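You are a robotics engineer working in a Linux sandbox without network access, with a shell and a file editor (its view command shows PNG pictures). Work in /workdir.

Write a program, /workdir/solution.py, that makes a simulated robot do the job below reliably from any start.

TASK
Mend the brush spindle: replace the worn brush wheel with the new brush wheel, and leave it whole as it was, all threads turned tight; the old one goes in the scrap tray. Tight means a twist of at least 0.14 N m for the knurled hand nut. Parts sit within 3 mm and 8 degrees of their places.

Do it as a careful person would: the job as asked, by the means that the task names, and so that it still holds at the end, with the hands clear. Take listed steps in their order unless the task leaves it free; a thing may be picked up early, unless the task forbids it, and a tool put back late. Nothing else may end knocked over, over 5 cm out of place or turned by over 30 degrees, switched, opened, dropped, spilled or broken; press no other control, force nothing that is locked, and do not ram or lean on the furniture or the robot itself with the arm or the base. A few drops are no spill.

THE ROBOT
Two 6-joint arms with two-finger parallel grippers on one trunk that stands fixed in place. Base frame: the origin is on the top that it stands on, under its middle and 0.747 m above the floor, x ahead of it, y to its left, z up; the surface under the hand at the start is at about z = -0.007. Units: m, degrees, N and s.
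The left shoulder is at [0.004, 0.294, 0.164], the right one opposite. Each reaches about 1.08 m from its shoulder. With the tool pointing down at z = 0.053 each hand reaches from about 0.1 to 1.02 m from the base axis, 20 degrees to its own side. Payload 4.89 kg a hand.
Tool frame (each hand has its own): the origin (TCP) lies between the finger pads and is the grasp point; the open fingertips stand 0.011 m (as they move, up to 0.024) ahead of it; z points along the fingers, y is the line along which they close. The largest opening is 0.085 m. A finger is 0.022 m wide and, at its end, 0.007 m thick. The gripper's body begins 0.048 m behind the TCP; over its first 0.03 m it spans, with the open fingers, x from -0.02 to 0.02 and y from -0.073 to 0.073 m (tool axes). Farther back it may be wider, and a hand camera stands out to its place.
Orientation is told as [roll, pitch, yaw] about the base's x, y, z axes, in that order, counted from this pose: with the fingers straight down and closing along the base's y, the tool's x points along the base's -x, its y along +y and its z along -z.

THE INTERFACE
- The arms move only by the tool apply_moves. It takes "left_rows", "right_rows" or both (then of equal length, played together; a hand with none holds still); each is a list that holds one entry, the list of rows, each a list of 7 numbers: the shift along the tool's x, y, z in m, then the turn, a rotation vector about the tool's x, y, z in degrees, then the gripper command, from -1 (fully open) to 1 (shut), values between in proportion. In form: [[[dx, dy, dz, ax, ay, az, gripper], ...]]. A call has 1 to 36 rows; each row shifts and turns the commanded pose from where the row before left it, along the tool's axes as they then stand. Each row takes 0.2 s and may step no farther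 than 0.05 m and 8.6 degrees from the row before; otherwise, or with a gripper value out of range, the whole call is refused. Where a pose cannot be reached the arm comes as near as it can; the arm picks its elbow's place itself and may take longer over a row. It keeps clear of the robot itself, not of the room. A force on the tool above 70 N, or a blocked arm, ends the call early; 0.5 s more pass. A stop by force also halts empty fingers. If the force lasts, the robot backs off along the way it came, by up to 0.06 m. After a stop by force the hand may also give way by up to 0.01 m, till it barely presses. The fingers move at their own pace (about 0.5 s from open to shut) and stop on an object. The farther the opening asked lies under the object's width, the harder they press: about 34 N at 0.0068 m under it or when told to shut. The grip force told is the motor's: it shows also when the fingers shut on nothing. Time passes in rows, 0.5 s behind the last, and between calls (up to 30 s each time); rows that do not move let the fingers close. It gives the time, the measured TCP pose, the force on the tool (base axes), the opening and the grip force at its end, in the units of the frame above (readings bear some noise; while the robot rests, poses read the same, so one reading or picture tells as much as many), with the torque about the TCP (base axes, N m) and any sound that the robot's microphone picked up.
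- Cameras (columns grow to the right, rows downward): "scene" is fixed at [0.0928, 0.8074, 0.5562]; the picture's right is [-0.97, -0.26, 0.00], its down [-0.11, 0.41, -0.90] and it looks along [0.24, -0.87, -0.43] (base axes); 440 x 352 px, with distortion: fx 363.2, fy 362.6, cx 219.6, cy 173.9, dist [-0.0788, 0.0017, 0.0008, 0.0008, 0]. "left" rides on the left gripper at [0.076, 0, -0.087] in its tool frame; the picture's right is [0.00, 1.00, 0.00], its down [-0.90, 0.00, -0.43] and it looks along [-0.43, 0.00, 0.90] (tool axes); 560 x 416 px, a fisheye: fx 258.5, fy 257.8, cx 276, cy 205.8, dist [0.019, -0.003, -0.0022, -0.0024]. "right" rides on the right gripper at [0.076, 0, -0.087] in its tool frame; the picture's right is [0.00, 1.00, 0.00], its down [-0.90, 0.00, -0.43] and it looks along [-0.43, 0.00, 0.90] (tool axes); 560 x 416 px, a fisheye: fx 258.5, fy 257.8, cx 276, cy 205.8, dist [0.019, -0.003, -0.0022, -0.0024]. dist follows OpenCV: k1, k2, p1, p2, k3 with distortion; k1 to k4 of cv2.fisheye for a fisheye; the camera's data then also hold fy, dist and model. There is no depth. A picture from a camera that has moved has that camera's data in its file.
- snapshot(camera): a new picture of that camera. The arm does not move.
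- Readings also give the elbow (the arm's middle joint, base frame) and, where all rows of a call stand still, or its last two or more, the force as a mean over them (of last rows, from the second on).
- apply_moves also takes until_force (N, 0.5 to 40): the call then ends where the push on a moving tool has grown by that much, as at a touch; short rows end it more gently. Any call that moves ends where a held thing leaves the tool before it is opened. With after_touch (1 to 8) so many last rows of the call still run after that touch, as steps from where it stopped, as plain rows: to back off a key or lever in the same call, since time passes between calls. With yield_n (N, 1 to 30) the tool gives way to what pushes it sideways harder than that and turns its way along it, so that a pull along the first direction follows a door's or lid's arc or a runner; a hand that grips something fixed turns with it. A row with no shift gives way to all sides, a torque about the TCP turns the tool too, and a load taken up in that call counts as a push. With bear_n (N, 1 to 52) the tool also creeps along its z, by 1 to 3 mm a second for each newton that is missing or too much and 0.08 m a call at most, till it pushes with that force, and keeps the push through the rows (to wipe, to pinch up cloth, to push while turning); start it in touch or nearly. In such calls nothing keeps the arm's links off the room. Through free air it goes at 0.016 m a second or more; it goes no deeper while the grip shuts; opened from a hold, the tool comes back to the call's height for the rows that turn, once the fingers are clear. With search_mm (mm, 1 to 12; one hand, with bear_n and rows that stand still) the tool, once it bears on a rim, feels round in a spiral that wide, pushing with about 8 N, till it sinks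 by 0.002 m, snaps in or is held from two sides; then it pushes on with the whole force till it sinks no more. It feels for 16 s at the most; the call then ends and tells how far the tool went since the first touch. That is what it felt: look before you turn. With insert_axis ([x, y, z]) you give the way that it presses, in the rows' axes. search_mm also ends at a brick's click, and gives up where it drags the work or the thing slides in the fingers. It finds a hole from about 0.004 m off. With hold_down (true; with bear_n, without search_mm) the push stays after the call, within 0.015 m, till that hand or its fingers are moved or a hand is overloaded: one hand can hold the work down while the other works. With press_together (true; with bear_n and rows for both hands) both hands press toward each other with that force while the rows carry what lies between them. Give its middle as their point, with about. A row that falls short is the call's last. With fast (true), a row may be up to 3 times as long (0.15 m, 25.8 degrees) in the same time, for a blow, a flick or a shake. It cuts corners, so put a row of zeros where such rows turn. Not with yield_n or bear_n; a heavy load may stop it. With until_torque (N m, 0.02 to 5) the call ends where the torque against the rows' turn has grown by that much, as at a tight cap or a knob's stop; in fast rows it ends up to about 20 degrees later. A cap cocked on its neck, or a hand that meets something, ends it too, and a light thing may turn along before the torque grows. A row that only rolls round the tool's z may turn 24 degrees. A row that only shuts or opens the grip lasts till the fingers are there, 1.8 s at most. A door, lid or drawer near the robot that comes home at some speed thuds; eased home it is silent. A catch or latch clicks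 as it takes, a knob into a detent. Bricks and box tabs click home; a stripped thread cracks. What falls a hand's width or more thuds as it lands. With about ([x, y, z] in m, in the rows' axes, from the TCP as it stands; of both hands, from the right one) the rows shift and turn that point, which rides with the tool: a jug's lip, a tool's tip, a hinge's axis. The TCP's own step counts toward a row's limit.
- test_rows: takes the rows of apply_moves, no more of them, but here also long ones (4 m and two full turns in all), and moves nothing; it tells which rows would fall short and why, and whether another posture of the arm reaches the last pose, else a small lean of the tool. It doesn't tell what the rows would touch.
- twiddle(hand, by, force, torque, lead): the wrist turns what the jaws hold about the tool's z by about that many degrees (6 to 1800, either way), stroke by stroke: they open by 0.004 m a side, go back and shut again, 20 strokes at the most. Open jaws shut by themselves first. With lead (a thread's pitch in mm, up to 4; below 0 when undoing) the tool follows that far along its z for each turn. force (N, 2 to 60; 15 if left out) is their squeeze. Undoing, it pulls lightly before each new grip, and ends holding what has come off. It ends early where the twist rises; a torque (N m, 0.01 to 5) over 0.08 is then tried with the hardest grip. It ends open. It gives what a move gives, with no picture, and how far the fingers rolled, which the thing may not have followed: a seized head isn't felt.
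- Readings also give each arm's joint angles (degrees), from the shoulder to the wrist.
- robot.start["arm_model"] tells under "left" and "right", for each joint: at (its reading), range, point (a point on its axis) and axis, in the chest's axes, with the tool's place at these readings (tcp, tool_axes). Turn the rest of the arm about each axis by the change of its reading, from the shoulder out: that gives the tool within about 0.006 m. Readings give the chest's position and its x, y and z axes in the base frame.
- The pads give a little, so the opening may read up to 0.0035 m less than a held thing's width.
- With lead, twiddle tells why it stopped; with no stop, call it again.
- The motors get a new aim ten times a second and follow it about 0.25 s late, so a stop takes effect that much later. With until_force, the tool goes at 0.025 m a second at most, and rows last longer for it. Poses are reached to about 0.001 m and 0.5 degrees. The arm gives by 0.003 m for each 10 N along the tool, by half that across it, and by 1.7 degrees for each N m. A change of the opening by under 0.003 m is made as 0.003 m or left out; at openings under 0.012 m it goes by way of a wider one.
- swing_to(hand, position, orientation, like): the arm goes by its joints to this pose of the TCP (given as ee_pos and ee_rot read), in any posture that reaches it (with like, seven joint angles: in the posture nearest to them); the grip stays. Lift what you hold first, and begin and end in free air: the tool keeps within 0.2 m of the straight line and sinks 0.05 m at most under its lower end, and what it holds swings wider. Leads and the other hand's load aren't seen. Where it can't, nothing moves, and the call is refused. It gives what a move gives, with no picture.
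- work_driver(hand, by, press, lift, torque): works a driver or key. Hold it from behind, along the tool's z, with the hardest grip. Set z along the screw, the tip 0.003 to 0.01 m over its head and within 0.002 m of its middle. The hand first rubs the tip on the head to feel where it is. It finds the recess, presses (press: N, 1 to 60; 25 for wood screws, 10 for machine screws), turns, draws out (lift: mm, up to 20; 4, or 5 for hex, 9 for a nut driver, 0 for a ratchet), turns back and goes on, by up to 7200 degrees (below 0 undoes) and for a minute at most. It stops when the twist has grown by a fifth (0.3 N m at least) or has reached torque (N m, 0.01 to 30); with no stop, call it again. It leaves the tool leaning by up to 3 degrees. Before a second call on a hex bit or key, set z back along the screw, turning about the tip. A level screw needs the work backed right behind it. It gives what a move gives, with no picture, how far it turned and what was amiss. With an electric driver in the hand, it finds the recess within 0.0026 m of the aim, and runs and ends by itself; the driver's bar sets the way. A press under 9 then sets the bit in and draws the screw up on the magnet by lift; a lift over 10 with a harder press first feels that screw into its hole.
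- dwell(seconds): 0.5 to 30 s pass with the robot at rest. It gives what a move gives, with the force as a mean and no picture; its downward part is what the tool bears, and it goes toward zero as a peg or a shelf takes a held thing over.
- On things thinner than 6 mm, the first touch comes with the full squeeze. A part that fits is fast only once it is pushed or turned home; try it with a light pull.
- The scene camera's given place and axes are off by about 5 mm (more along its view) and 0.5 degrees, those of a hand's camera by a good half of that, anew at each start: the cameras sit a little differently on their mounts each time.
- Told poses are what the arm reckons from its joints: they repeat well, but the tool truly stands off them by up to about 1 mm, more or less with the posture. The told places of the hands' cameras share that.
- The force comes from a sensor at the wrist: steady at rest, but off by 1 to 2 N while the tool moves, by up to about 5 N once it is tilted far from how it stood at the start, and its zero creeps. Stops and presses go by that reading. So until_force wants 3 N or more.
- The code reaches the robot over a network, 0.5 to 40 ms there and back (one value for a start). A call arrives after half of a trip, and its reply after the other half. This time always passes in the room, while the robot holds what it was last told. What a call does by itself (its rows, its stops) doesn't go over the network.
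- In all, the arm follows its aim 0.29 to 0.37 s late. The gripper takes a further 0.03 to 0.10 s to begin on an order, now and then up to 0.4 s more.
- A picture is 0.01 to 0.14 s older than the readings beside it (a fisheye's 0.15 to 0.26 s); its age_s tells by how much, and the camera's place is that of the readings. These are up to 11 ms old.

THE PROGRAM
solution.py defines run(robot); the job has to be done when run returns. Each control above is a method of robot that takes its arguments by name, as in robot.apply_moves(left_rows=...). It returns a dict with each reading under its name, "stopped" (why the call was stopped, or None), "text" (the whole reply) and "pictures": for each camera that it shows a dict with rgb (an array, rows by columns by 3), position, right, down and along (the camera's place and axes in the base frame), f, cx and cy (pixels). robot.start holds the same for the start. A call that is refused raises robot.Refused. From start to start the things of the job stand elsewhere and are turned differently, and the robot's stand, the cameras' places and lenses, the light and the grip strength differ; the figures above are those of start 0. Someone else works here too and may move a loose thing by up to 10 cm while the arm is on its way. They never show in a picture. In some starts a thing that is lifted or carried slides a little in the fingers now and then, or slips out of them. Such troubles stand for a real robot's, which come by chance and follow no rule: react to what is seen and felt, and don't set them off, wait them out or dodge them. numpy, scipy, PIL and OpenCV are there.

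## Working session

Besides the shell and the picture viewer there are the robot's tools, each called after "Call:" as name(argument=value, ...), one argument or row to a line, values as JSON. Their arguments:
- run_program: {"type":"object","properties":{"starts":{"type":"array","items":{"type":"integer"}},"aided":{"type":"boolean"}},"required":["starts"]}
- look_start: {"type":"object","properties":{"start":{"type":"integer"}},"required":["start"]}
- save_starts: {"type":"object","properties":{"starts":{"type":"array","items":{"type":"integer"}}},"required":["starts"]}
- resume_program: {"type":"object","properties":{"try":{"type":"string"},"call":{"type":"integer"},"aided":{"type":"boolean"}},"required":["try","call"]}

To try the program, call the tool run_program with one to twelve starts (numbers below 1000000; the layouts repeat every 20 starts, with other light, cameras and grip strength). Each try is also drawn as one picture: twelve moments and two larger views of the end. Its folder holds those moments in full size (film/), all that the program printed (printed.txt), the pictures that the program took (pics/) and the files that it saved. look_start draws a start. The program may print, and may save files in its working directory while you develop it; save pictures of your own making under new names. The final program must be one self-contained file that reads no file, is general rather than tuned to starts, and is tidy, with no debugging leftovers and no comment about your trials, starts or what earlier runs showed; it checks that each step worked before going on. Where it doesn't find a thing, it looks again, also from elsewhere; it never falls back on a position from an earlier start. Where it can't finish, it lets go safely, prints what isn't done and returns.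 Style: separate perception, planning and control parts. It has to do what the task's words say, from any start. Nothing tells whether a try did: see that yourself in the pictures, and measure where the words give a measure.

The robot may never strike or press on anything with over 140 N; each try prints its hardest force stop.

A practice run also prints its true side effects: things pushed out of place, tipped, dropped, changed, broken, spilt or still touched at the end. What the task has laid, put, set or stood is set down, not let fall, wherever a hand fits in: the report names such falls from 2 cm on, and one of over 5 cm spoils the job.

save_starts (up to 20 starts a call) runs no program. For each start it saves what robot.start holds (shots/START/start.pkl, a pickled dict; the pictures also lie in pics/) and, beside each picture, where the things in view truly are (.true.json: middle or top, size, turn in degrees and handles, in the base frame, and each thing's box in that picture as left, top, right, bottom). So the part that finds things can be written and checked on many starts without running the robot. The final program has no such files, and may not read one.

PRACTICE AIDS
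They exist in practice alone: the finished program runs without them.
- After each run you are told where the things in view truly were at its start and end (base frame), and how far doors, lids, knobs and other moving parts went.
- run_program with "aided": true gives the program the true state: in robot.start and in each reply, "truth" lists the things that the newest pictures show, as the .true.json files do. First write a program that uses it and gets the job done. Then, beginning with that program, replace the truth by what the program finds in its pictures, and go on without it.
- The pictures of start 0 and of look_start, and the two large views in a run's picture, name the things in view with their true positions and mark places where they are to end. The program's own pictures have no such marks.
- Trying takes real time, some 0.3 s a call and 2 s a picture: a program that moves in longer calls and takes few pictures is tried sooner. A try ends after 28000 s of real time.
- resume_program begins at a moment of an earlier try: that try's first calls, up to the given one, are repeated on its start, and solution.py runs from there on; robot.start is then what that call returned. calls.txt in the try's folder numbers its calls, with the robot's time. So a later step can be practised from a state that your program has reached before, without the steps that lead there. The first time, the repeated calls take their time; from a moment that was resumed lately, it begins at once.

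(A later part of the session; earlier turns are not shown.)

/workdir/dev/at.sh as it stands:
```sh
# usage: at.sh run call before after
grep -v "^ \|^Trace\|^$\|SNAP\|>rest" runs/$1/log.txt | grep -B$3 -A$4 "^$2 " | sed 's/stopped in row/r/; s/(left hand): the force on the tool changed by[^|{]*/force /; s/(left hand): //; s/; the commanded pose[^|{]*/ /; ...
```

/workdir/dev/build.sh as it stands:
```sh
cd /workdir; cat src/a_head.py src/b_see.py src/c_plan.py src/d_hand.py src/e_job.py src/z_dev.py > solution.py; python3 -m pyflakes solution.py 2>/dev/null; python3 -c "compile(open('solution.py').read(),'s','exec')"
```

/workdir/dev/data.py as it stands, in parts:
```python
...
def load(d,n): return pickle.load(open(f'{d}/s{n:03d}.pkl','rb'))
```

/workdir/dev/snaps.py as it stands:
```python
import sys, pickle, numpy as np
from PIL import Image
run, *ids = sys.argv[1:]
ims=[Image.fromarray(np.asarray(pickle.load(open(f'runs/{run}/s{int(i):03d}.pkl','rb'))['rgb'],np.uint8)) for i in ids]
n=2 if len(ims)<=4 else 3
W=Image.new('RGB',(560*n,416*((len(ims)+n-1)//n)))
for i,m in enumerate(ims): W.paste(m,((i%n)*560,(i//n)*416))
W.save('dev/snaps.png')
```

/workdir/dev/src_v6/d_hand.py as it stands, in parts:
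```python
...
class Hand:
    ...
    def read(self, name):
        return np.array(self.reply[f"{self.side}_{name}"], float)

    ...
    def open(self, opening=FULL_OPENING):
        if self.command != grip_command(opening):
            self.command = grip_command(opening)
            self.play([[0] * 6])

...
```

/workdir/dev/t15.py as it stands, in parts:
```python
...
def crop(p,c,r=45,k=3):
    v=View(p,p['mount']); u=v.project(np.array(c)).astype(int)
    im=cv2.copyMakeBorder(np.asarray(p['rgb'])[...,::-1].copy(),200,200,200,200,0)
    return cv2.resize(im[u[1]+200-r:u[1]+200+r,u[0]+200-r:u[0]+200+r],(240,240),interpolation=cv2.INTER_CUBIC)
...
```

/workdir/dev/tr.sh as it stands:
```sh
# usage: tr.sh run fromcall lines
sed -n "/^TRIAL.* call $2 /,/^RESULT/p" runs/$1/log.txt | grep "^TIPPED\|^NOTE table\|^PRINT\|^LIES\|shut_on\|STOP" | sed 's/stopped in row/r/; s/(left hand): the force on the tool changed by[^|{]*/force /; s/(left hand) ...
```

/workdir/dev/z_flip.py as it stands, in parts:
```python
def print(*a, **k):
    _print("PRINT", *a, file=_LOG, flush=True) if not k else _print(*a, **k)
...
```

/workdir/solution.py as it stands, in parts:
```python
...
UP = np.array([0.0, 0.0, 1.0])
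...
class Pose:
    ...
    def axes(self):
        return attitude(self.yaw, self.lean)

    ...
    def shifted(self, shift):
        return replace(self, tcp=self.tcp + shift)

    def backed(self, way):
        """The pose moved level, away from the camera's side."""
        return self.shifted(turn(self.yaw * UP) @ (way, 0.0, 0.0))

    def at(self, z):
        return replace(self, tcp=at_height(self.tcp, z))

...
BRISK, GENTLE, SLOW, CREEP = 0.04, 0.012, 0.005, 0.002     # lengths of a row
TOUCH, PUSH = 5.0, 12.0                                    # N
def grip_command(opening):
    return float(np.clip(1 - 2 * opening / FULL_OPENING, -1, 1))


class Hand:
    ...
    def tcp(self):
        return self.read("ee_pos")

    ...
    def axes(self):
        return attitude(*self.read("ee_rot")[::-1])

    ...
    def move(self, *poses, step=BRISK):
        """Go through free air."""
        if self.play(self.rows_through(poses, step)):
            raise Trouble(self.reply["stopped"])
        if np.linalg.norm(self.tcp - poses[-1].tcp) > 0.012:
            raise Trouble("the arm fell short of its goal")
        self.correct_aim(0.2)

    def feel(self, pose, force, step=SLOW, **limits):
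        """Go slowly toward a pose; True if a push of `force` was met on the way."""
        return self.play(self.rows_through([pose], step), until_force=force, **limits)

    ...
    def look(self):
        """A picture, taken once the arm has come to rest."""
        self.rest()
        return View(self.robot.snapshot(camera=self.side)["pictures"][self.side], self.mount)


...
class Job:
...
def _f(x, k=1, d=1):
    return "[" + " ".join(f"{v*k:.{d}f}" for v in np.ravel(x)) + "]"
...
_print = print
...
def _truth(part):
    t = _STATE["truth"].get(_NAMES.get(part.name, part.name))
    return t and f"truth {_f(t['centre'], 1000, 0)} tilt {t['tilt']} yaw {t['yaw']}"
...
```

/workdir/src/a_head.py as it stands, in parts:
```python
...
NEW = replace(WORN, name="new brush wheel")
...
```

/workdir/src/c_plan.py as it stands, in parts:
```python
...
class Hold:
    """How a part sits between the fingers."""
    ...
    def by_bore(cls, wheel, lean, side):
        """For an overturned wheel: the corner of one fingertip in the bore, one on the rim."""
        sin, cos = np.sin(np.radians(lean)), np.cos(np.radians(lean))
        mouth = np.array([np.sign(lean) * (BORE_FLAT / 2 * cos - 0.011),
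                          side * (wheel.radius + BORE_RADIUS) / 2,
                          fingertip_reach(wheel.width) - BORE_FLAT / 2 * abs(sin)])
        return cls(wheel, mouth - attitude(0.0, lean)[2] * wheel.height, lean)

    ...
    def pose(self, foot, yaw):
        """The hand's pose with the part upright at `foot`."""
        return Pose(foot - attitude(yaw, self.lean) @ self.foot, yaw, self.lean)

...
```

```bash
cd /workdir && sed -n '/^TRIAL/,/^RESULT/p' runs/052_start6/log.txt | grep -v ">rest\|^ROUTE\|^REACH\|TEST" | sed 's/stopped in row/r/; s/(left hand): the force on the tool changed by[^|{]*/force /; s/(left hand): //; s/; the commanded pose[^|{]*/ /; s/  */ /g' | cut -c1-170 | sed -n '18,85p'
```

```text
90 t142.3 whereabouts>look_round>travel>move [329.6 180.8 439.6] [-0.1 0.0 0.0] F [0.3 0.0 0.0] Tz -0.02 op 0.0851 0.1 
92 SNAP 18 fetch>pick_up>whereabouts>look_round>look
93 t146.8 whereabouts>look_round>travel>move [299.6 20.6 399.7] [-0.1 0.0 0.0] F [0.2 -0.2 -0.2] Tz -0.01 op 0.0851 0.1 
95 SNAP 19 fetch>pick_up>whereabouts>look_round>look
97 t153.2 pick_up>grip_upright>travel>move [402.5 490.2 85.7] [-0.1 30.4 0.1] F [-0.7 -1.2 1.3] Tz -0.06 op 0.0851 0.1 
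99 SNAP 20 fetch>pick_up>grip_upright>sight_loose>look
NOTE table new brush wheel snap 20 [-1.6 -2.4 0.0] sup 1.00 vs truth [-0.5 0.6 0.4] tilt 180 yaw -6.0
100 t155.3 pick_up>grip_upright>grip>move [400.5 487.2 65.6] [-0.1 30.3 0.0] F [-0.6 -1.1 1.1] Tz -0.06 op 0.0851 0.1 
102 SNAP 21 fetch>pick_up>grip_upright>grip>look
103 t157.4 pick_up>grip_upright>grip>open [400.5 487.2 65.7] [-0.1 30.2 0.0] F [-0.7 -1.0 1.2] Tz -0.07 op 0.0573 0.1 
104 t159.3 grip_upright>grip>approach>feel [401.0 487.5 41.3] [0.0 30.2 0.1] F [-0.6 -1.1 2.5] Tz -0.05 op 0.0573 0.2 STOP r 6 force 
105 t160.4 grip_upright>grip>let_go>open [400.9 487.5 41.3] [0.0 30.2 0.1] F [-0.8 -1.0 1.5] Tz -0.04 op 0.0752 0.1 
106 t161.5 grip_upright>grip>let_go>move [401.0 487.5 91.2] [0.1 29.9 0.1] F [-0.5 -1.1 0.6] Tz -0.08 op 0.0752 0.0 
107 t162.5 grip_upright>grip>let_go>open [401.1 487.5 91.2] [0.1 29.9 0.1] F [-0.6 -1.1 0.6] Tz -0.08 op 0.0851 0.0 
109 t163.4 pick_up>grip_upright>travel>move [401.1 487.3 86.0] [0.1 29.9 0.1] F [-0.7 -1.0 1.1] Tz -0.06 op 0.0851 0.1 
111 SNAP 22 fetch>pick_up>grip_upright>sight_loose>look
NOTE table new brush wheel snap 22 [-0.1 -0.1 0.0] sup 1.00 
112 t165.5 pick_up>grip_upright>grip>move [400.6 487.1 66.8] [0.1 29.9 0.1] F [-0.8 -1.0 1.2] Tz -0.05 op 0.0851 0.1 
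114 SNAP 23 fetch>pick_up>grip_upright>grip>look
115 t167.6 pick_up>grip_upright>grip>open [400.8 487.3 66.4] [0.1 29.9 0.1] F [-1.0 -1.1 1.3] Tz -0.05 op 0.0573 0.1 
116 t169.7 grip_upright>grip>approach>feel [401.1 487.4 41.0] [0.1 29.9 0.1] F [-0.7 -0.7 2.2] Tz -0.03 op 0.0573 0.1 STOP r 7 force 
117 t170.8 grip_upright>grip>let_go>open [401.0 487.4 40.9] [0.1 29.9 0.1] F [-0.8 -0.8 1.4] Tz -0.04 op 0.0752 0.0 
118 t171.8 grip_upright>grip>let_go>move [400.8 487.2 90.8] [0.1 29.8 0.1] F [-1.0 -0.9 0.8] Tz -0.07 op 0.0752 0.1 
119 t172.9 grip_upright>grip>let_go>open [400.8 487.2 90.8] [0.1 29.8 0.1] F [-1.1 -0.9 0.9] Tz -0.06 op 0.0851 0.1 
121 t173.8 pick_up>grip_upright>travel>move [399.9 487.8 86.2] [0.1 29.8 0.1] F [-0.8 -0.8 0.8] Tz -0.04 op 0.0851 0.0 
123 SNAP 24 fetch>pick_up>grip_upright>sight_loose>look
NOTE table new brush wheel snap 24 [0.2 0.0 0.0] sup 1.00 
124 t175.9 pick_up>grip_upright>grip>move [400.4 488.0 66.4] [0.1 29.9 0.1] F [-0.7 -1.1 1.3] Tz -0.06 op 0.0851 0.1 
126 SNAP 25 fetch>pick_up>grip_upright>grip>look
127 t178.0 pick_up>grip_upright>grip>open [400.5 488.0 66.5] [-0.2 30.2 -0.1] F [-1.1 -0.8 1.5] Tz -0.06 op 0.0573 0.0 
128 t180.1 grip_upright>grip>approach>feel [400.8 487.4 41.3] [-0.1 30.2 -0.1] F [-0.7 -0.9 2.1] Tz -0.05 op 0.0573 0.1 STOP r 7 force 
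129 t181.2 grip_upright>grip>let_go>open [400.8 487.4 41.3] [-0.2 30.2 -0.1] F [-1.1 -0.9 1.4] Tz -0.04 op 0.0752 0.1 
130 t182.2 grip_upright>grip>let_go>move [401.0 487.3 91.6] [-0.1 30.1 -0.1] F [-1.1 -1.2 0.5] Tz -0.09 op 0.0752 0.0 
131 t183.3 grip_upright>grip>let_go>open [401.0 487.3 91.5] [-0.1 30.1 -0.1] F [-0.9 -0.9 0.6] Tz -0.08 op 0.0851 0.0 
133 t184.9 grip_roughly>sight_tipped>travel>move [395.5 487.8 85.0] [0.0 0.1 0.1] F [0.2 0.0 0.7] Tz 0.01 op 0.0851 0.2 
135 SNAP 26 pick_up>put_straight>grip_roughly>sight_tipped>look
137 t189.2 grip_roughly>sight_tipped>travel>move [395.5 487.9 84.8] [-0.1 0.0 89.9] F [0.3 0.3 0.3] Tz 0.01 op 0.0851 0.1 
139 SNAP 27 pick_up>put_straight>grip_roughly>sight_tipped>look
141 t193.6 grip_roughly>sight_tipped>travel>move [395.5 488.0 84.5] [-0.1 0.1 179.7] F [0.7 0.4 0.4] Tz -0.02 op 0.0851 0.0 
143 SNAP 28 pick_up>put_straight>grip_roughly>sight_tipped>look
TIPPED new brush wheel [395.6 487.6 -5.1] 26 3 ('[394.8 487.0 -4.7]', '[-0.00 0.03 1.00]', 1.0) None
145 t198.8 pick_up>put_straight>grip_roughly>open [395.5 488.0 84.6] [-0.1 0.1 179.7] F [0.5 0.1 0.5] Tz -0.02 op 0.0573 0.1 
146 t204.3 put_straight>grip_roughly>travel>move [395.5 487.8 83.7] [-0.2 0.1 0.2] F [-0.2 0.4 0.1] Tz 0.0 op 0.0573 0.0 
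147 t209.8 pick_up>put_straight>grip_roughly>feel [396.0 487.9 38.5] [-0.1 0.1 0.3] F [0.4 0.1 1.3] Tz 0.01 op 0.0573 0.2 STOP r 25 force 
148 t210.7 pick_up>put_straight>grip_roughly>move [395.9 488.1 41.7] [-0.2 0.1 0.3] F [-0.1 0.1 -0.3] Tz -0.01 op 0.0573 0.0 
149 t212.4 grip_roughly>take_up>shut_on>open [396.0 487.4 43.2] [-0.2 0.1 0.2] F [-0.3 0.4 3.0] Tz -0.03 op 0.032 0.8 
150 t213.4 grip_roughly>take_up>let_go>open [395.7 487.7 41.7] [-0.2 0.1 0.2] F [0.2 0.4 0.7] Tz -0.01 op 0.0499 0.1 
151 t214.5 grip_roughly>take_up>let_go>move [395.6 487.3 91.8] [-0.2 0.0 0.2] F [0.2 0.5 -0.1] Tz -0.02 op 0.0499 0.0 
152 t215.8 grip_roughly>take_up>let_go>open [395.6 487.3 91.8] [-0.2 0.1 0.2] F [0.3 0.5 -0.2] Tz -0.02 op 0.0851 0.1 
154 SNAP 29 pick_up>put_straight>grip_by_bore>sight_loose>look
NOTE table new brush wheel snap 29 [-0.3 -2.5 0.0] sup 1.00 
156 SNAP 30 fetch>pick_up>put_straight>grip_by_bore>look
158 t219.3 pick_up>put_straight>grip_by_bore>open [395.6 487.3 91.8] [-0.2 0.1 0.2] F [0.4 0.4 -0.2] Tz -0.02 op 0.0453 0.1 
159 t222.6 put_straight>grip_by_bore>travel>move [421.7 474.6 89.8] [-0.4 -39.9 82.7] F [0.6 1.8 0.6] Tz -0.02 op 0.0453 0.0 
160 t229.1 pick_up>put_straight>grip_by_bore>feel [421.8 476.1 36.1] [-0.1 -40.0 82.6] F [0.8 1.5 1.6] Tz 0.03 op 0.0453 0.1 STOP r 29 force 
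161 t229.9 pick_up>put_straight>grip_by_bore>move [421.8 475.7 40.3] [-0.2 -40.0 82.6] F [0.6 2.1 0.6] Tz -0.01 op 0.0453 0.0 
162 t231.0 grip_by_bore>take_up>shut_on>open [421.8 475.7 40.4] [-0.3 -40.0 82.7] F [0.7 1.8 0.9] Tz -0.05 op 0.0324 1.0 
163 t232.1 grip_by_bore>take_up>let_go>open [421.8 475.7 40.4] [-0.3 -40.0 82.7] F [0.5 1.9 0.5] Tz -0.04 op 0.0504 0.1 
164 t233.1 grip_by_bore>take_up>let_go>move [421.9 475.7 90.9] [-0.3 -40.0 82.7] F [0.6 1.6 0.4] Tz -0.03 op 0.0504 0.2 
165 t234.2 grip_by_bore>take_up>let_go>open [421.9 475.8 90.9] [-0.3 -40.0 82.7] F [0.7 1.8 0.5] Tz -0.02 op 0.0851 0.1 
167 t240.1 pick_up>grip_upright>travel>move [372.5 -100.8 86.2] [-0.1 30.1 -14.9] F [-0.9 -0.9 1.3] Tz -0.07 op 0.0851 0.1 
169 SNAP 31 fetch>pick_up>grip_upright>sight_loose>look
NOTE table new brush wheel snap 31 UNSEEN
171 t243.1 grip_roughly>sight_tipped>travel>move [367.8 -100.3 85.2] [0.1 0.2 0.0] F [0.1 0.5 0.0] Tz -0.01 op 0.0851 0.1 
173 SNAP 32 pick_up>put_straight>grip_roughly>sight_tipped>look
175 t247.4 grip_roughly>sight_tipped>travel>move [367.9 -100.1 85.3] [0.1 0.3 90.1] F [0.3 -0.1 0.3] Tz 0.0 op 0.0851 0.0 
177 SNAP 33 pick_up>put_straight>grip_roughly>sight_tipped>look
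179 t256.2 grip_roughly>sight_tipped>travel>move [367.9 -100.4 85.6] [0.0 -0.1 -180.0] F [0.3 0.3 0.0] Tz 0.0 op 0.0851 0.0 
```

```bash
cd /workdir && for r in runs/052*; do echo $r; grep "by_bore>feel\|by_bore>move\|by_bore>take_up>shut_on" $r/log.txt | sed 's/stopped in row/r/; s/(left hand): the force on the tool changed by[^|{]*/force /; s/(left hand): //; s/; the commanded pose[^|{]*/ /; s/^\([0-9]*\) t[0-9.]* [a-z_>]*>\([a-z_]*>[a-z_]*\) /\1 \2 /; s/  */ /g' | cut -c1-150 | head -9; done; python - <<'EOF'
import pickle
for r in (13,2,6,9): print(r,pickle.load(open(f'/workdir/runs/052_start{r}/s020.pkl','rb'))['spindle'])
exec(open('src/a_head.py').read()+open('src/b_see.py').read()+open('src/c_plan.py').read())
for l in (40,-40,-30): print(Hold.by_bore(NEW,l,1).pose(np.zeros(3),0.0))
EOF
```

```text
runs/052_start13
164 grip_by_bore>feel [429.7 384.4 36.3] [0.1 -39.9 -90.9] F [-1.0 0.8 -0.5] Tz 0.11 op 0.0451 0.2 STOP r 29 force 
165 grip_by_bore>move [429.7 384.6 40.4] [0.1 -39.9 -90.9] F [-0.8 0.9 -0.7] Tz 0.07 op 0.0451 0.1 
166 shut_on>open [429.7 384.6 40.4] [0.0 -39.9 -90.9] F [-0.9 0.9 -0.6] Tz 0.07 op 0.0374 17.1 
167 shut_on>open [429.7 384.7 40.4] [0.0 -39.9 -90.8] F [-0.8 0.9 -0.5] Tz 0.06 op 0.0374 38.9 
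282 grip_by_bore>feel [396.1 402.4 35.5] [0.0 -40.1 140.8] F [0.1 -0.3 1.1] Tz 0.02 op 0.0451 0.1 STOP r 28 force 
283 grip_by_bore>move [396.1 402.3 39.5] [0.0 -40.1 140.8] F [0.0 0.0 0.2] Tz 0.02 op 0.0451 0.1 
284 shut_on>open [396.2 402.4 39.5] [-0.1 -40.1 140.9] F [0.0 -0.0 0.2] Tz -0.02 op 0.0374 18.9 
285 shut_on>open [396.2 402.3 39.5] [-0.1 -40.1 140.9] F [-0.0 -0.1 0.3] Tz 0.0 op 0.0374 38.9 
runs/052_start2
199 grip_by_bore>feel [327.0 524.9 40.9] [0.0 -40.2 -58.2] F [1.1 -0.5 0.4] Tz -0.01 op 0.0454 0.0 STOP r 29 force 
200 grip_by_bore>move [327.2 524.8 43.9] [0.0 -40.2 -58.2] F [1.0 -0.2 0.3] Tz -0.03 op 0.0454 0.0 
201 shut_on>open [327.1 524.5 44.9] [-0.1 -40.2 -58.1] F [0.9 -0.2 0.2] Tz -0.02 op 0.0374 24.2 
202 shut_on>open [327.1 524.5 44.7] [-0.1 -40.2 -58.1] F [1.0 -0.2 0.2] Tz -0.04 op 0.0374 39.6 
303 grip_by_bore>feel [326.2 -87.0 45.6] [0.0 -40.1 -121.2] F [2.3 -0.8 0.5] Tz -0.18 op 0.0454 0.1 STOP r 28 force 
304 grip_by_bore>move [326.2 -87.0 50.1] [0.1 -40.1 -121.2] F [2.3 -0.6 0.2] Tz -0.19 op 0.0454 0.1 
305 shut_on>open [326.2 -87.0 50.1] [0.0 -40.1 -121.2] F [2.3 -0.6 0.2] Tz -0.19 op 0.0374 20.1 
306 shut_on>open [327.6 -88.1 55.8] [0.4 -40.6 -121.5] F [1.9 -1.5 7.8] Tz -0.16 op 0.0 32.9 STOP r 1 the held thing left the tool 
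395 grip_by_bore>feel [329.8 -83.4 44.9] [0.2 -39.9 -135.3] F [2.1 -0.7 1.6] Tz -0.15 op 0.0454 0.0 STOP r 28 force 
runs/052_start6
160 grip_by_bore>feel [421.8 476.1 36.1] [-0.1 -40.0 82.6] F [0.8 1.5 1.6] Tz 0.03 op 0.0453 0.1 STOP r 29 force 
161 grip_by_bore>move [421.8 475.7 40.3] [-0.2 -40.0 82.6] F [0.6 2.1 0.6] Tz -0.01 op 0.0453 0.0 
162 shut_on>open [421.8 475.7 40.4] [-0.3 -40.0 82.7] F [0.7 1.8 0.9] Tz -0.05 op 0.0324 1.0 
260 grip_by_bore>feel [420.2 478.1 35.7] [0.0 -39.8 84.7] F [0.4 1.8 1.4] Tz -0.02 op 0.0453 0.1 STOP r 29 force 
261 grip_by_bore>move [420.1 478.1 39.9] [0.0 -39.7 84.7] F [0.4 1.8 0.8] Tz -0.03 op 0.0453 0.0 
262 shut_on>open [420.2 478.0 40.2] [-0.1 -39.8 84.8] F [0.6 1.7 1.7] Tz -0.05 op 0.0324 0.8 
388 grip_by_bore>feel [420.0 478.7 36.8] [-0.1 -40.0 89.7] F [0.7 2.0 1.1] Tz 0.04 op 0.0453 0.1 STOP r 28 force 
389 grip_by_bore>move [420.1 478.7 41.0] [-0.1 -40.0 89.7] F [0.2 1.8 0.5] Tz -0.04 op 0.0453 0.0 
390 shut_on>open [420.2 478.6 41.2] [-0.1 -40.0 89.7] F [0.3 1.7 1.2] Tz -0.04 op 0.0324 0.1 
runs/052_start9
164 grip_by_bore>feel [376.9 523.8 34.9] [0.1 -39.6 97.2] F [-0.1 -0.4 0.4] Tz 0.05 op 0.0452 0.1 STOP r 28 force 
165 grip_by_bore>move [376.9 523.6 39.0] [0.1 -39.6 97.2] F [0.1 -0.2 0.1] Tz 0.07 op 0.0452 0.2 
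166 shut_on>open [377.0 523.6 39.1] [0.0 -39.6 97.2] F [0.3 -0.3 0.6] Tz 0.08 op 0.0324 0.7 
252 grip_by_bore>feel [379.5 520.9 32.7] [0.4 -40.1 95.3] F [0.2 -0.3 1.0] Tz 0.08 op 0.0452 0.1 STOP r 28 force 
253 grip_by_bore>move [379.4 520.7 36.7] [0.2 -40.0 95.3] F [0.1 0.1 0.0] Tz 0.06 op 0.0452 0.1 
254 shut_on>open [379.5 520.7 36.9] [0.2 -40.0 95.4] F [-0.0 -0.0 0.3] Tz 0.04 op 0.038 18.0 
255 shut_on>open [379.5 520.7 36.9] [0.2 -40.0 95.4] F [-0.1 -0.1 0.2] Tz 0.06 op 0.038 30.2 
343 grip_by_bore>feel [250.2 450.4 34.7] [0.0 -40.1 124.1] F [-0.6 -1.1 -0.5] Tz -0.05 op 0.0452 0.1 STOP r 28 force 
344 grip_by_bore>move [249.7 450.3 38.9] [0.0 -40.1 124.1] F [-1.1 -1.5 -1.0] Tz -0.11 op 0.0452 0.0 
13 [ 0.40610796  0.20896787 -0.0054    ]
2 [ 2.08402089e-01  5.55846194e-02 -1.00000000e-04]
6 [ 0.34284583  0.13991912 -0.0051    ]
9 [ 0.31151906  0.05436637 -0.0081    ]
Pose(tcp=array([ 0.00689224, -0.0269    ,  0.0446064 ]), yaw=0.0, lean=40)
Pose(tcp=array([-0.00689224, -0.0269    ,  0.0446064 ]), yaw=0.0, lean=-40)
Pose(tcp=array([-0.00414122, -0.0269    ,  0.04585896]), yaw=0.0, lean=-30)
```

```bash
cd /workdir && sh dev/at.sh 052_start13 167 0 12; sh dev/at.sh 052_start13 285 0 10; sh dev/at.sh 052_start9 255 0 10;  sh dev/at.sh 052_start2 395 0 22; sh dev/at.sh 052_start6 73 14 0
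```

```text
167 t234.4 shut_on>open [429.7 384.7 40.4] [0.0 -39.9 -90.8] F [-0.8 0.9 -0.5] Tz 0.06 op 0.0374 38.9 
168 t237.1 take_up>feel [430.0 384.5 89.8] [0.0 -39.9 -90.8] F [-0.4 1.1 -1.6] Tz 0.03 op 0.0374 38.9 
REACH 3 0.0
169 TEST every row is in reach
ROUTE 3 0.0
170 t248.1 travel>move [402.8 407.0 76.3] [0.2 68.0 80.1] F [-0.8 1.1 -0.9] Tz 0.14 op 0.0374 38.8 | in hand [10.6 -1.7 -16.1] t72
171 t249.8 touch_down>feel [402.8 406.9 52.5] [0.3 68.0 80.1] F [-1.2 1.3 -0.8] Tz 0.2 op 0.0374 38.8 | in hand [10.7 -1.7 -16.3] t72
172 t252.4 touch_down>feel [402.5 407.6 36.2] [0.3 68.0 80.2] F [-0.9 1.7 -0.4] Tz 0.16 op 0.0371 38.7 STOP r 10 force | in hand [10.9 -0.9 -16.0] t71
NOTE set new brush wheel snap 31 [0.3 0.1 -0.5] sup 0.00 vs truth [31.5 28.6 8.7] tilt 71 yaw -161.0
173 t253.4 turn_over>open [402.5 407.5 36.2] [0.3 68.0 80.2] F [-0.7 1.3 -0.7] Tz 0.14 op 0.0451 0.1 
174 t257.1 turn_over>feel [414.9 475.9 36.3] [0.3 68.0 80.1] F [-0.9 0.6 -1.3] Tz 0.13 op 0.0451 0.0 
175 t258.1 let_go>open [414.8 475.7 36.8] [0.3 68.0 80.1] F [-0.9 0.8 -1.1] Tz 0.12 op 0.0633 0.2 
176 t259.2 let_go>move [414.6 475.4 88.1] [-0.3 68.1 79.7] F [-0.9 1.0 -1.3] Tz 0.14 op 0.0633 0.1 
285 t388.3 shut_on>open [396.2 402.3 39.5] [-0.1 -40.1 140.9] F [-0.0 -0.1 0.3] Tz 0.0 op 0.0374 38.9 
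286 t391.2 take_up>feel [396.0 402.5 89.9] [-0.1 -40.1 140.9] F [0.1 -0.1 -0.6] Tz 0.02 op 0.0374 38.9 
REACH 3 0.0
287 TEST every row is in reach
ROUTE 3 0.0
288 t400.4 travel>move [403.0 406.7 76.9] [0.4 68.4 80.4] F [-1.2 0.8 -0.6] Tz 0.2 op 0.0374 39.6 | in hand [11.8 -1.2 -16.0] t72
289 t402.0 touch_down>feel [403.0 406.6 52.4] [-0.3 67.8 79.7] F [-0.6 0.9 -1.0] Tz 0.11 op 0.0374 39.3 | in hand [12.0 -1.1 -15.9] t72
290 t404.7 touch_down>feel [402.7 407.4 36.2] [-0.1 68.0 79.9] F [-1.2 1.4 -0.4] Tz 0.21 op 0.0374 39.5 STOP r 11 force | in hand [12.2 -1.4 -15.9] t71
NOTE set new brush wheel snap 51 [0.5 -0.1 -0.5] sup 0.00 vs truth [30.7 27.4 8.7] tilt 71 yaw -39.0
291 t406.2 turn_over>open [402.7 407.4 36.1] [-0.1 68.0 79.9] F [-1.0 1.1 -1.2] Tz 0.2 op 0.0448 0.0 
292 t409.9 turn_over>feel [414.4 476.2 36.3] [-0.1 67.9 79.8] F [-0.7 0.9 -1.5] Tz 0.11 op 0.0448 0.1 
255 t407.7 shut_on>open [379.5 520.7 36.9] [0.2 -40.0 95.4] F [-0.1 -0.1 0.2] Tz 0.06 op 0.038 30.2 
256 t410.6 take_up>feel [379.9 520.5 86.1] [0.2 -40.0 95.4] F [-0.1 0.0 -0.3] Tz 0.03 op 0.038 30.1 
REACH 3 0.0
257 TEST every row is in reach
ROUTE 3 0.0
258 t416.8 travel>move [410.5 336.0 73.9] [0.4 67.8 100.3] F [2.3 1.2 -0.6] Tz -0.33 op 0.038 29.9 | in hand [12.5 -1.5 -15.5] t72
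259 t418.5 touch_down>feel [410.7 336.3 49.6] [0.4 67.8 100.3] F [2.5 1.5 -0.4] Tz -0.36 op 0.038 29.7 | in hand [12.2 -1.3 -16.2] t72
260 t421.1 touch_down>feel [410.7 336.0 34.6] [0.4 67.8 100.3] F [2.0 1.4 -0.2] Tz -0.29 op 0.038 29.9 STOP r 10 force | in hand [12.5 -1.3 -15.2] t71
NOTE set new brush wheel snap 45 [-0.1 -0.8 0.6] sup 0.00 vs truth [19.7 36.0 8.1] tilt 71 yaw 9.0
261 t422.2 turn_over>open [410.7 336.1 34.5] [0.3 67.8 100.2] F [2.1 1.5 -0.1] Tz -0.3 op 0.0448 0.0 
262 t425.9 turn_over>feel [398.7 405.2 35.7] [0.2 67.8 100.2] F [1.9 0.9 -0.4] Tz -0.3 op 0.0448 0.0 
395 t626.9 grip_by_bore>feel [329.8 -83.4 44.9] [0.2 -39.9 -135.3] F [2.1 -0.7 1.6] Tz -0.15 op 0.0454 0.0 STOP r 28 force 
396 t627.6 grip_by_bore>move [328.9 -83.0 49.3] [0.1 -39.9 -135.2] F [2.0 -1.2 0.4] Tz -0.19 op 0.0454 0.1 
397 t628.6 shut_on>open [328.9 -83.0 49.3] [0.0 -39.9 -135.2] F [2.1 -1.1 0.5] Tz -0.18 op 0.0382 23.4 
398 t629.4 shut_on>open [328.9 -82.9 49.3] [0.0 -39.9 -135.2] F [2.1 -1.2 0.6] Tz -0.18 op 0.0382 39.9 
399 t632.2 take_up>feel [329.0 -82.6 98.6] [0.0 -39.9 -135.1] F [2.2 -0.8 -0.3] Tz -0.18 op 0.0382 40.2 
REACH 3 0.0
400 TEST every row is in reach
ROUTE 3 0.0
401 t642.0 travel>move [329.6 223.2 81.6] [-0.3 67.8 -80.2] F [-1.3 -0.4 1.0] Tz -0.14 op 0.0382 39.9 | in hand [11.7 -1.3 -16.1] t72
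402 t643.5 touch_down>feel [329.4 223.4 57.7] [-0.3 67.8 -80.2] F [-0.8 -0.8 0.8] Tz -0.08 op 0.0382 39.8 | in hand [12.0 -1.2 -15.2] t72
403 t646.2 touch_down>feel [329.1 223.3 42.1] [-0.4 67.8 -80.2] F [-1.0 -0.8 0.4] Tz -0.11 op 0.0382 39.8 STOP r 11 force | in hand [12.0 -0.8 -15.6] t71
NOTE set new brush wheel snap 69 [-0.1 0.1 0.1] sup 0.00 vs truth [-19.9 -36.7 8.6] tilt 71 yaw -22.0
404 t647.2 turn_over>open [329.1 223.3 42.0] [-0.4 67.7 -80.2] F [-1.0 -0.7 0.8] Tz -0.11 op 0.0446 0.0 
405 t650.9 turn_over>feel [341.4 155.0 42.4] [-0.4 67.8 -80.2] F [-1.1 -0.9 0.7] Tz -0.15 op 0.0446 0.1 
406 t651.8 let_go>open [341.7 155.1 43.6] [-0.4 67.8 -80.2] F [-1.1 -0.7 0.9] Tz -0.13 op 0.0626 0.1 
407 t652.8 let_go>move [341.3 155.2 94.3] [-0.4 67.6 -80.3] F [-1.0 -0.7 0.5] Tz -0.13 op 0.0626 0.1 
408 t653.8 let_go>open [341.3 155.2 94.2] [0.3 68.1 -79.6] F [-1.0 -0.7 0.8] Tz -0.12 op 0.0853 0.0 
REACH 3 0.0
409 TEST every row is in reach
ROUTE 3 0.0
410 t656.7 travel>move [336.6 208.3 91.6] [-0.1 30.1 -15.0] F [1.0 -0.7 0.8] Tz -0.02 op 0.0853 0.0 
NOTE table new brush wheel snap 70 [29.4 13.4 0.0] sup 1.00 vs truth [-0.8 -0.2 -0.6] tilt 0 yaw -42.0
REACH 3 0.0
62 t84.2 shut_on>open [211.6 65.7 36.3] [0.1 -30.3 -104.9] F [-0.7 -0.9 0.3] Tz 0.03 op 0.0384 39.9 
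63 t87.1 take_up>feel [211.4 65.6 86.2] [0.1 -30.3 -104.9] F [-0.7 -1.3 -1.5] Tz 0.03 op 0.0384 39.8 
REACH 3 0.0
64 TEST every row is in reach
ROUTE 3 0.0
65 t98.3 travel>move [344.0 435.8 115.4] [0.0 57.0 76.1] F [-2.0 -2.5 -1.3] Tz 0.18 op 0.0384 39.7 | in hand [12.2 0.1 -11.6] t87
66 t101.3 travel>move [376.1 525.5 76.0] [-1.0 78.2 118.9] F [-1.8 -1.0 -2.1] Tz 0.27 op 0.0384 40.2 | in hand [11.2 -0.1 -16.5] t109
67 t103.0 touch_down>feel [376.4 524.9 51.6] [-1.0 78.2 118.8] F [-1.7 -0.9 -2.2] Tz 0.26 op 0.0384 39.9 | in hand [11.0 0.4 -16.1] t109
68 t106.1 touch_down>feel [376.4 524.7 32.6] [-1.0 78.2 118.8] F [-1.8 -1.0 -2.0] Tz 0.28 op 0.0384 40.0 STOP r 13 force | in hand [11.2 0.3 -16.1] t112
NOTE set new brush wheel snap 12 [0.8 -0.3 -3.8] sup 0.00 vs truth [-14.6 25.7 8.1] tilt 112 yaw 16.0
69 t107.9 turn_over>open [376.4 524.8 32.5] [-1.0 78.2 118.8] F [-1.7 -0.9 -2.0] Tz 0.28 op 0.0453 0.0 
70 t111.5 turn_over>feel [340.6 585.7 32.6] [-1.1 78.2 118.8] F [-1.2 -1.6 -1.8] Tz 0.24 op 0.0453 0.2 
71 t112.6 let_go>open [340.6 585.7 32.5] [-1.0 78.2 118.8] F [-1.3 -1.3 -1.9] Tz 0.21 op 0.0633 0.2 
72 t113.6 let_go>move [340.5 585.6 82.3] [-1.0 78.1 118.9] F [-1.6 -1.3 -2.3] Tz 0.26 op 0.0633 0.0 
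73 t114.7 let_go>open [340.5 585.6 82.2] [-0.9 78.1 118.9] F [-1.9 -1.0 -2.2] Tz 0.3 op 0.0851 0.1 
```

```bash
cd /workdir && cat > dev/z_flip1.py <<'EOF'

def _run(robot):
    job = Job(robot); hand = job.hand
    def show(tag):
        hand.look(); _print(tag, _f(hand.tcp, 1000, 0), round(hand.opening, 4), _truth(NEW))
    hand.open(0.0445); show("open")
    for _ in range(5):
        hand.feel(hand.pose.backed(0.0233), PUSH); show("back")
    hand.move(hand.pose.shifted(0.05 * UP)); show("up")
EOF
sh dev/build.sh; cat dev/z_flip1.py >> solution.py
```

```text
(no output)
```

Call:
resume_program(
  try="052_start13",
  call=172,
  aided=true,
)

```text
start 13: the program ran to its end; ended at 270 s after 21 calls; force stops 0; side effects: none; picture: runs/053_start13/film.png
truly, at the start (base frame, m): spindle stand middle [0.407, 0.209, 0.082], turned -57.0 degrees; black brush wheel middle [0.407, 0.209, 0.051], turned -57.0 degrees; new brush wheel middle [0.366, 0.372, 0.007], turned 82.0 degrees; buffing wheel middle [0.407, 0.209, 0.122], turned -57.0 degrees; clamp flange middle [0.407, 0.209, 0.139], turned -57.0 degrees; knurled hand nut middle [0.407, 0.209, 0.152], turned -57.0 degrees; end cap middle [0.407, 0.209, 0.17], turned -57.0 degrees; worn brush wheel middle [0.407, 0.209, 0.087], turned -57.0 degrees; scrap tray inside top [0.315, -0.089, -0.002], turned -114.0 degrees; leaflet middle [0.664, 0.19, 0.127], turned -92.0 degrees; scrap tray middle [0.315, -0.089, 0.005], turned -114.0 degrees
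truly, at the end (base frame, m): 
open [402 407 36] 0.0451 truth [373 382 39] tilt 67 yaw -156.0
back [407 430 37] 0.0451 truth [376 402 39] tilt 66 yaw -156.0
back [410 452 36] 0.0451 truth [380 425 39] tilt 65 yaw -156.0
back [414 475 37] 0.0451 truth [383 447 39] tilt 66 yaw -159.0
back [419 498 37] 0.0451 truth [387 470 39] tilt 65 yaw -159.0
back [422 520 37] 0.0451 truth [391 493 39] tilt 65 yaw -159.0
up [422 521 87] 0.0451 None
21 robot 269.9 s, real 182 s, calls 21
```

```bash
cd /workdir && python dev/snaps.py 053_start13 0 1 2 3 4 5
```

```text
(no output)
```

View /workdir/dev/snaps.png

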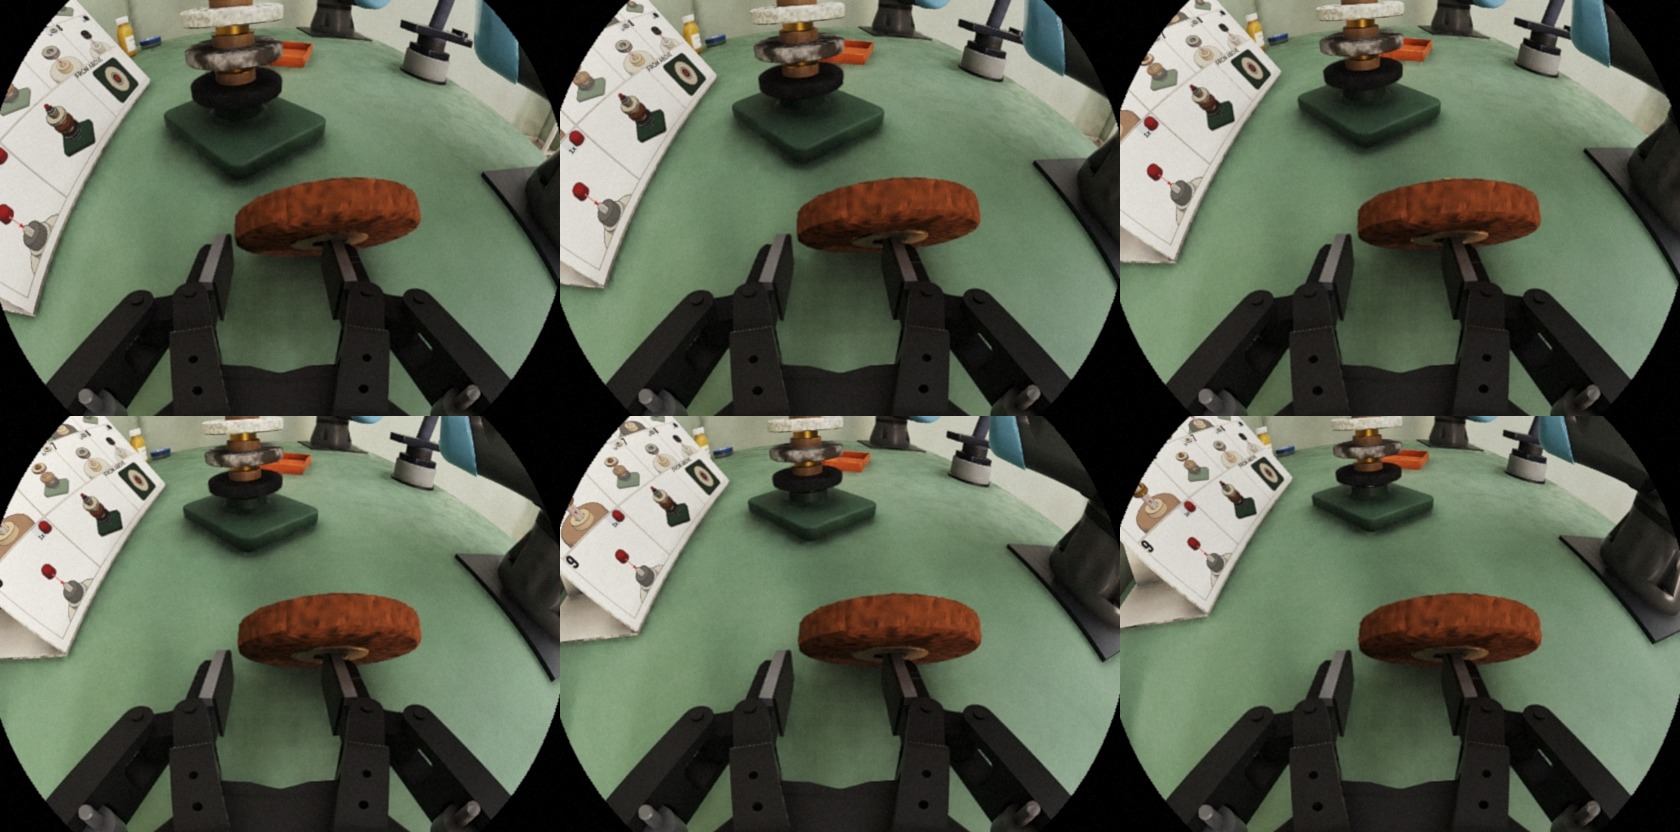

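```bash
cd /workdir && cat > dev/z_flip1.py <<'EOF'

def _run(robot):
    job = Job(robot); hand = job.hand
    def show(tag):
        hand.look(); _print(tag, _f(hand.tcp, 1000, 0), round(hand.opening, 4), _truth(NEW), hand.sounds)
    if V == 1:
        hand.open(); show("open")
        hand.feel(hand.pose.backed(0.05), PUSH); show("back")
        hand.feel(hand.pose.backed(0.04), PUSH); show("back")
    if V == 2:
        hand.open(0.0445); show("open")
        hand.move(hand.pose.backed(0.09).shifted(-0.012 * UP), step=0.048); show("back")
    if V == 3:
        hand.open(0.0445); show("open")
        hand.move(hand.pose.backed(0.05).shifted(0.05 * hand.axes[:, 1] * -1), step=GENTLE); show("back")
        hand.feel(hand.pose.backed(0.04), PUSH); show("back")
    if V == 4:
        hand.command = grip_command(0.0445)
        hand.move(hand.pose.backed(0.09).shifted(-0.012 * UP)); show("back")
    hand.move(hand.pose.shifted(0.05 * UP)); hand.move(replace(hand.pose.backed(-0.06), lean=20)); show("up")
EOF
sh dev/build.sh; cat dev/z_flip1.py >> solution.py; echo "V = 1" >> solution.py
```

```text
(no output)
```

Call:
resume_program(
  try="052_start13",
  call=172,
  aided=true,
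)

```text
start 13: the program ran to its end; ended at 266 s after 13 calls; force stops 0; side effects: none; picture: runs/054_start13/film.png
truly, at the start (base frame, m): spindle stand middle [0.407, 0.209, 0.082], turned -57.0 degrees; black brush wheel middle [0.407, 0.209, 0.051], turned -57.0 degrees; new brush wheel middle [0.366, 0.372, 0.007], turned 82.0 degrees; buffing wheel middle [0.407, 0.209, 0.122], turned -57.0 degrees; clamp flange middle [0.407, 0.209, 0.139], turned -57.0 degrees; knurled hand nut middle [0.407, 0.209, 0.152], turned -57.0 degrees; end cap middle [0.407, 0.209, 0.17], turned -57.0 degrees; worn brush wheel middle [0.407, 0.209, 0.087], turned -57.0 degrees; scrap tray inside top [0.315, -0.089, -0.002], turned -114.0 degrees; leaflet middle [0.664, 0.19, 0.127], turned -92.0 degrees; scrap tray middle [0.315, -0.089, 0.005], turned -114.0 degrees
truly, at the end (base frame, m): spindle stand middle [0.407, 0.209, 0.082], turned -57.0 degrees; black brush wheel middle [0.407, 0.209, 0.051], turned -57.0 degrees; new brush wheel middle [0.363, 0.44, 0.007], turned -129.0 degrees; buffing wheel middle [0.407, 0.209, 0.122], turned -57.0 degrees; clamp flange middle [0.407, 0.209, 0.139], turned -57.0 degrees; knurled hand nut middle [0.407, 0.209, 0.152], turned -57.0 degrees; end cap middle [0.407, 0.209, 0.17], turned -57.0 degrees; worn brush wheel middle [0.407, 0.209, 0.087], turned -57.0 degrees; scrap tray inside top [0.315, -0.089, -0.002], turned -114.0 degrees; leaflet middle [0.664, 0.19, 0.127], turned -92.0 degrees; spares box lid middle [0.678, 0.673, 0.061], turned -86.0 degrees; spares box middle [0.678, 0.673, 0.032], turned -86.0 degrees
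open [402 407 36] 0.0851 truth [357 395 40] tilt 81 yaw -163.0 
back [411 456 36] 0.0851 truth [362 427 34] tilt 47 yaw -138.0 
back [418 496 36] 0.0851 truth [363 440 7] tilt 0 yaw -129.0 
up [407 437 86] 0.0851 truth [363 440 7] tilt 0 yaw -129.0 
13 robot 265.7 s, real 14 s, calls 13
```

```bash
cd /workdir && echo "V = 2" >> solution.py
```

```text
(no output)
```

Call:
resume_program(
  try="052_start13",
  call=172,
  aided=true,
)

```text
start 13: the program ran to its end; ended at 260 s after 10 calls; force stops 0; side effects: none; picture: runs/055_start13/film.png
truly, at the start (base frame, m): spindle stand middle [0.407, 0.209, 0.082], turned -57.0 degrees; black brush wheel middle [0.407, 0.209, 0.051], turned -57.0 degrees; new brush wheel middle [0.366, 0.372, 0.007], turned 82.0 degrees; buffing wheel middle [0.407, 0.209, 0.122], turned -57.0 degrees; clamp flange middle [0.407, 0.209, 0.139], turned -57.0 degrees; knurled hand nut middle [0.407, 0.209, 0.152], turned -57.0 degrees; end cap middle [0.407, 0.209, 0.17], turned -57.0 degrees; worn brush wheel middle [0.407, 0.209, 0.087], turned -57.0 degrees; scrap tray inside top [0.315, -0.089, -0.002], turned -114.0 degrees; leaflet middle [0.664, 0.19, 0.127], turned -92.0 degrees; scrap tray middle [0.315, -0.089, 0.005], turned -114.0 degrees
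truly, at the end (base frame, m): spindle stand middle [0.407, 0.209, 0.082], turned -57.0 degrees; black brush wheel middle [0.407, 0.209, 0.051], turned -57.0 degrees; new brush wheel middle [0.388, 0.44, 0.007], turned 132.0 degrees; buffing wheel middle [0.407, 0.209, 0.122], turned -57.0 degrees; clamp flange middle [0.407, 0.209, 0.139], turned -57.0 degrees; knurled hand nut middle [0.407, 0.209, 0.152], turned -57.0 degrees; end cap middle [0.407, 0.209, 0.17], turned -57.0 degrees; worn brush wheel middle [0.407, 0.209, 0.087], turned -57.0 degrees; scrap tray inside top [0.315, -0.089, -0.002], turned -114.0 degrees; leaflet middle [0.664, 0.19, 0.127], turned -92.0 degrees; spares box lid middle [0.678, 0.673, 0.061], turned -86.0 degrees; spares box middle [0.678, 0.673, 0.032], turned -86.0 degrees
open [402 407 36] 0.0451 truth [373 382 39] tilt 67 yaw -156.0 
back [418 496 24] 0.0451 truth [386 467 32] tilt 42 yaw -143.0 
up [407 437 75] 0.0451 truth [388 440 7] tilt 180 yaw 132.0 
10 robot 260.4 s, real 10 s, calls 10
```

```bash
cd /workdir && echo "V = 3" >> solution.py
```

```text
(no output)
```

Call:
resume_program(
  try="052_start13",
  call=172,
  aided=true,
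)

```text
start 13: the program ran to its end; ended at 265 s after 13 calls; force stops 0; side effects: none; picture: runs/056_start13/film.png
truly, at the start (base frame, m): spindle stand middle [0.407, 0.209, 0.082], turned -57.0 degrees; black brush wheel middle [0.407, 0.209, 0.051], turned -57.0 degrees; new brush wheel middle [0.366, 0.372, 0.007], turned 82.0 degrees; buffing wheel middle [0.407, 0.209, 0.122], turned -57.0 degrees; clamp flange middle [0.407, 0.209, 0.139], turned -57.0 degrees; knurled hand nut middle [0.407, 0.209, 0.152], turned -57.0 degrees; end cap middle [0.407, 0.209, 0.17], turned -57.0 degrees; worn brush wheel middle [0.407, 0.209, 0.087], turned -57.0 degrees; scrap tray inside top [0.315, -0.089, -0.002], turned -114.0 degrees; leaflet middle [0.664, 0.19, 0.127], turned -92.0 degrees; scrap tray middle [0.315, -0.089, 0.005], turned -114.0 degrees
truly, at the end (base frame, m): spindle stand middle [0.407, 0.209, 0.082], turned -57.0 degrees; black brush wheel middle [0.407, 0.209, 0.051], turned -57.0 degrees; new brush wheel middle [0.406, 0.374, 0.007], turned 106.0 degrees; buffing wheel middle [0.407, 0.209, 0.122], turned -57.0 degrees; clamp flange middle [0.407, 0.209, 0.139], turned -57.0 degrees; knurled hand nut middle [0.407, 0.209, 0.152], turned -57.0 degrees; end cap middle [0.407, 0.209, 0.17], turned -57.0 degrees; worn brush wheel middle [0.407, 0.209, 0.087], turned -57.0 degrees; scrap tray inside top [0.315, -0.089, -0.002], turned -114.0 degrees; leaflet middle [0.664, 0.19, 0.127], turned -92.0 degrees; spares box lid middle [0.678, 0.673, 0.061], turned -86.0 degrees; spares box middle [0.678, 0.673, 0.032], turned -86.0 degrees
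open [402 407 36] 0.0451 truth [373 382 39] tilt 67 yaw -156.0 
back [460 448 36] 0.0451 truth [424 420 39] tilt 63 yaw -172.0 
back [467 487 36] 0.0451 truth [432 457 38] tilt 61 yaw -167.0 
up [456 429 86] 0.0451 truth [406 374 7] tilt 180 yaw 106.0 
13 robot 264.7 s, real 14 s, calls 13
```

```bash
cd /workdir && cat > dev/z_flip1.py <<'EOF'

def _run(robot):
    job = Job(robot); hand = job.hand
    def show(tag):
        hand.look(); _print(tag, _f(hand.tcp, 1000, 1), round(hand.opening, 4), hand.read("gripper_force"), _truth(NEW), hand.sounds)
    show("touch")
    hand.move(hand.pose.at(hand.tcp[2] + RISE)); show("risen")
    for w in (0.042, 0.039, 0.036, 0.033):
        hand.open(w); show(f"shut {w}")
    hand.move(hand.pose.shifted(0.02 * UP), step=SLOW); show("up")
RISE = 0.0038
EOF
sh dev/build.sh; cat dev/z_flip1.py >> solution.py
```

```text
(no output)
```

Call:
resume_program(
  try="052_start6",
  call=160,
  aided=true,
)

```text
start 6: the program ran to its end; ended at 243 s after 20 calls; force stops 0; side effects: none; picture: runs/057_start6/film.png
truly, at the start (base frame, m): spindle stand middle [0.343, 0.14, 0.082], turned -67.0 degrees; black brush wheel middle [0.343, 0.14, 0.051], turned -67.0 degrees; new brush wheel middle [0.23, 0.299, 0.007], turned -117.0 degrees; buffing wheel middle [0.343, 0.14, 0.123], turned -67.0 degrees; clamp flange middle [0.343, 0.14, 0.14], turned -67.0 degrees; knurled hand nut middle [0.343, 0.14, 0.152], turned -67.0 degrees; end cap middle [0.343, 0.14, 0.17], turned -67.0 degrees; worn brush wheel middle [0.343, 0.14, 0.087], turned -67.0 degrees; scrap tray inside top [0.387, -0.137, -0.001], turned -110.0 degrees; leaflet middle [0.576, 0.224, 0.127], turned -88.0 degrees
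truly, at the end (base frame, m): spindle stand middle [0.343, 0.14, 0.082], turned -67.0 degrees; black brush wheel middle [0.343, 0.14, 0.051], turned -67.0 degrees; new brush wheel middle [0.398, 0.486, 0.007], turned -5.0 degrees; buffing wheel middle [0.343, 0.14, 0.123], turned -67.0 degrees; clamp flange middle [0.343, 0.14, 0.14], turned -67.0 degrees; knurled hand nut middle [0.343, 0.14, 0.152], turned -67.0 degrees; end cap middle [0.343, 0.14, 0.17], turned -67.0 degrees; worn brush wheel middle [0.343, 0.14, 0.087], turned -67.0 degrees; scrap tray inside top [0.387, -0.137, -0.001], turned -110.0 degrees; spares box lid middle [0.599, 0.65, 0.061], turned -78.0 degrees; spares box middle [0.599, 0.65, 0.033], turned -78.0 degrees; leaflet middle [0.576, 0.224, 0.127], turned -88.0 degrees
touch [421.9 475.7 36.1] 0.0453 0.4 truth [396 485 7] tilt 180 yaw -6.0 
risen [421.8 475.8 40.3] 0.0453 0.2 truth [396 485 7] tilt 180 yaw -6.0 
shut 0.042 [421.8 475.8 40.3] 0.0421 0.0 truth [396 485 7] tilt 180 yaw -6.0 
shut 0.039 [421.8 475.8 40.3] 0.0391 0.0 truth [396 485 7] tilt 180 yaw -6.0 
shut 0.036 [421.9 475.7 40.7] 0.0357 0.1 truth [399 485 9] tilt 173 yaw -5.0 
shut 0.033 [421.9 475.7 40.7] 0.0329 0.1 truth [398 486 10] tilt 172 yaw -5.0 
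up [421.7 475.5 60.7] 0.0329 0.1 truth [398 486 7] tilt 180 yaw -5.0 
20 robot 243.0 s, real 145 s, calls 20
```

```bash
cd /workdir && cat > dev/zoom.py <<'EOF'
import sys, pickle, numpy as np
from PIL import Image
run, *ids = sys.argv[1:]
ims=[Image.fromarray(np.asarray(pickle.load(open(f'runs/{run}/s{int(i):03d}.pkl','rb'))['rgb'],np.uint8)).crop((150,160,410,355)).resize((560,420),Image.LANCZOS) for i in ids]
n=3
W=Image.new('RGB',(560*n,420*((len(ims)+n-1)//n)))
for i,m in enumerate(ims): W.paste(m,((i%n)*560,(i//n)*420))
W.save('dev/snaps.png')
EOF
python dev/zoom.py 057_start6 0 1 2 3 4 5
```

```text
(no output)
```

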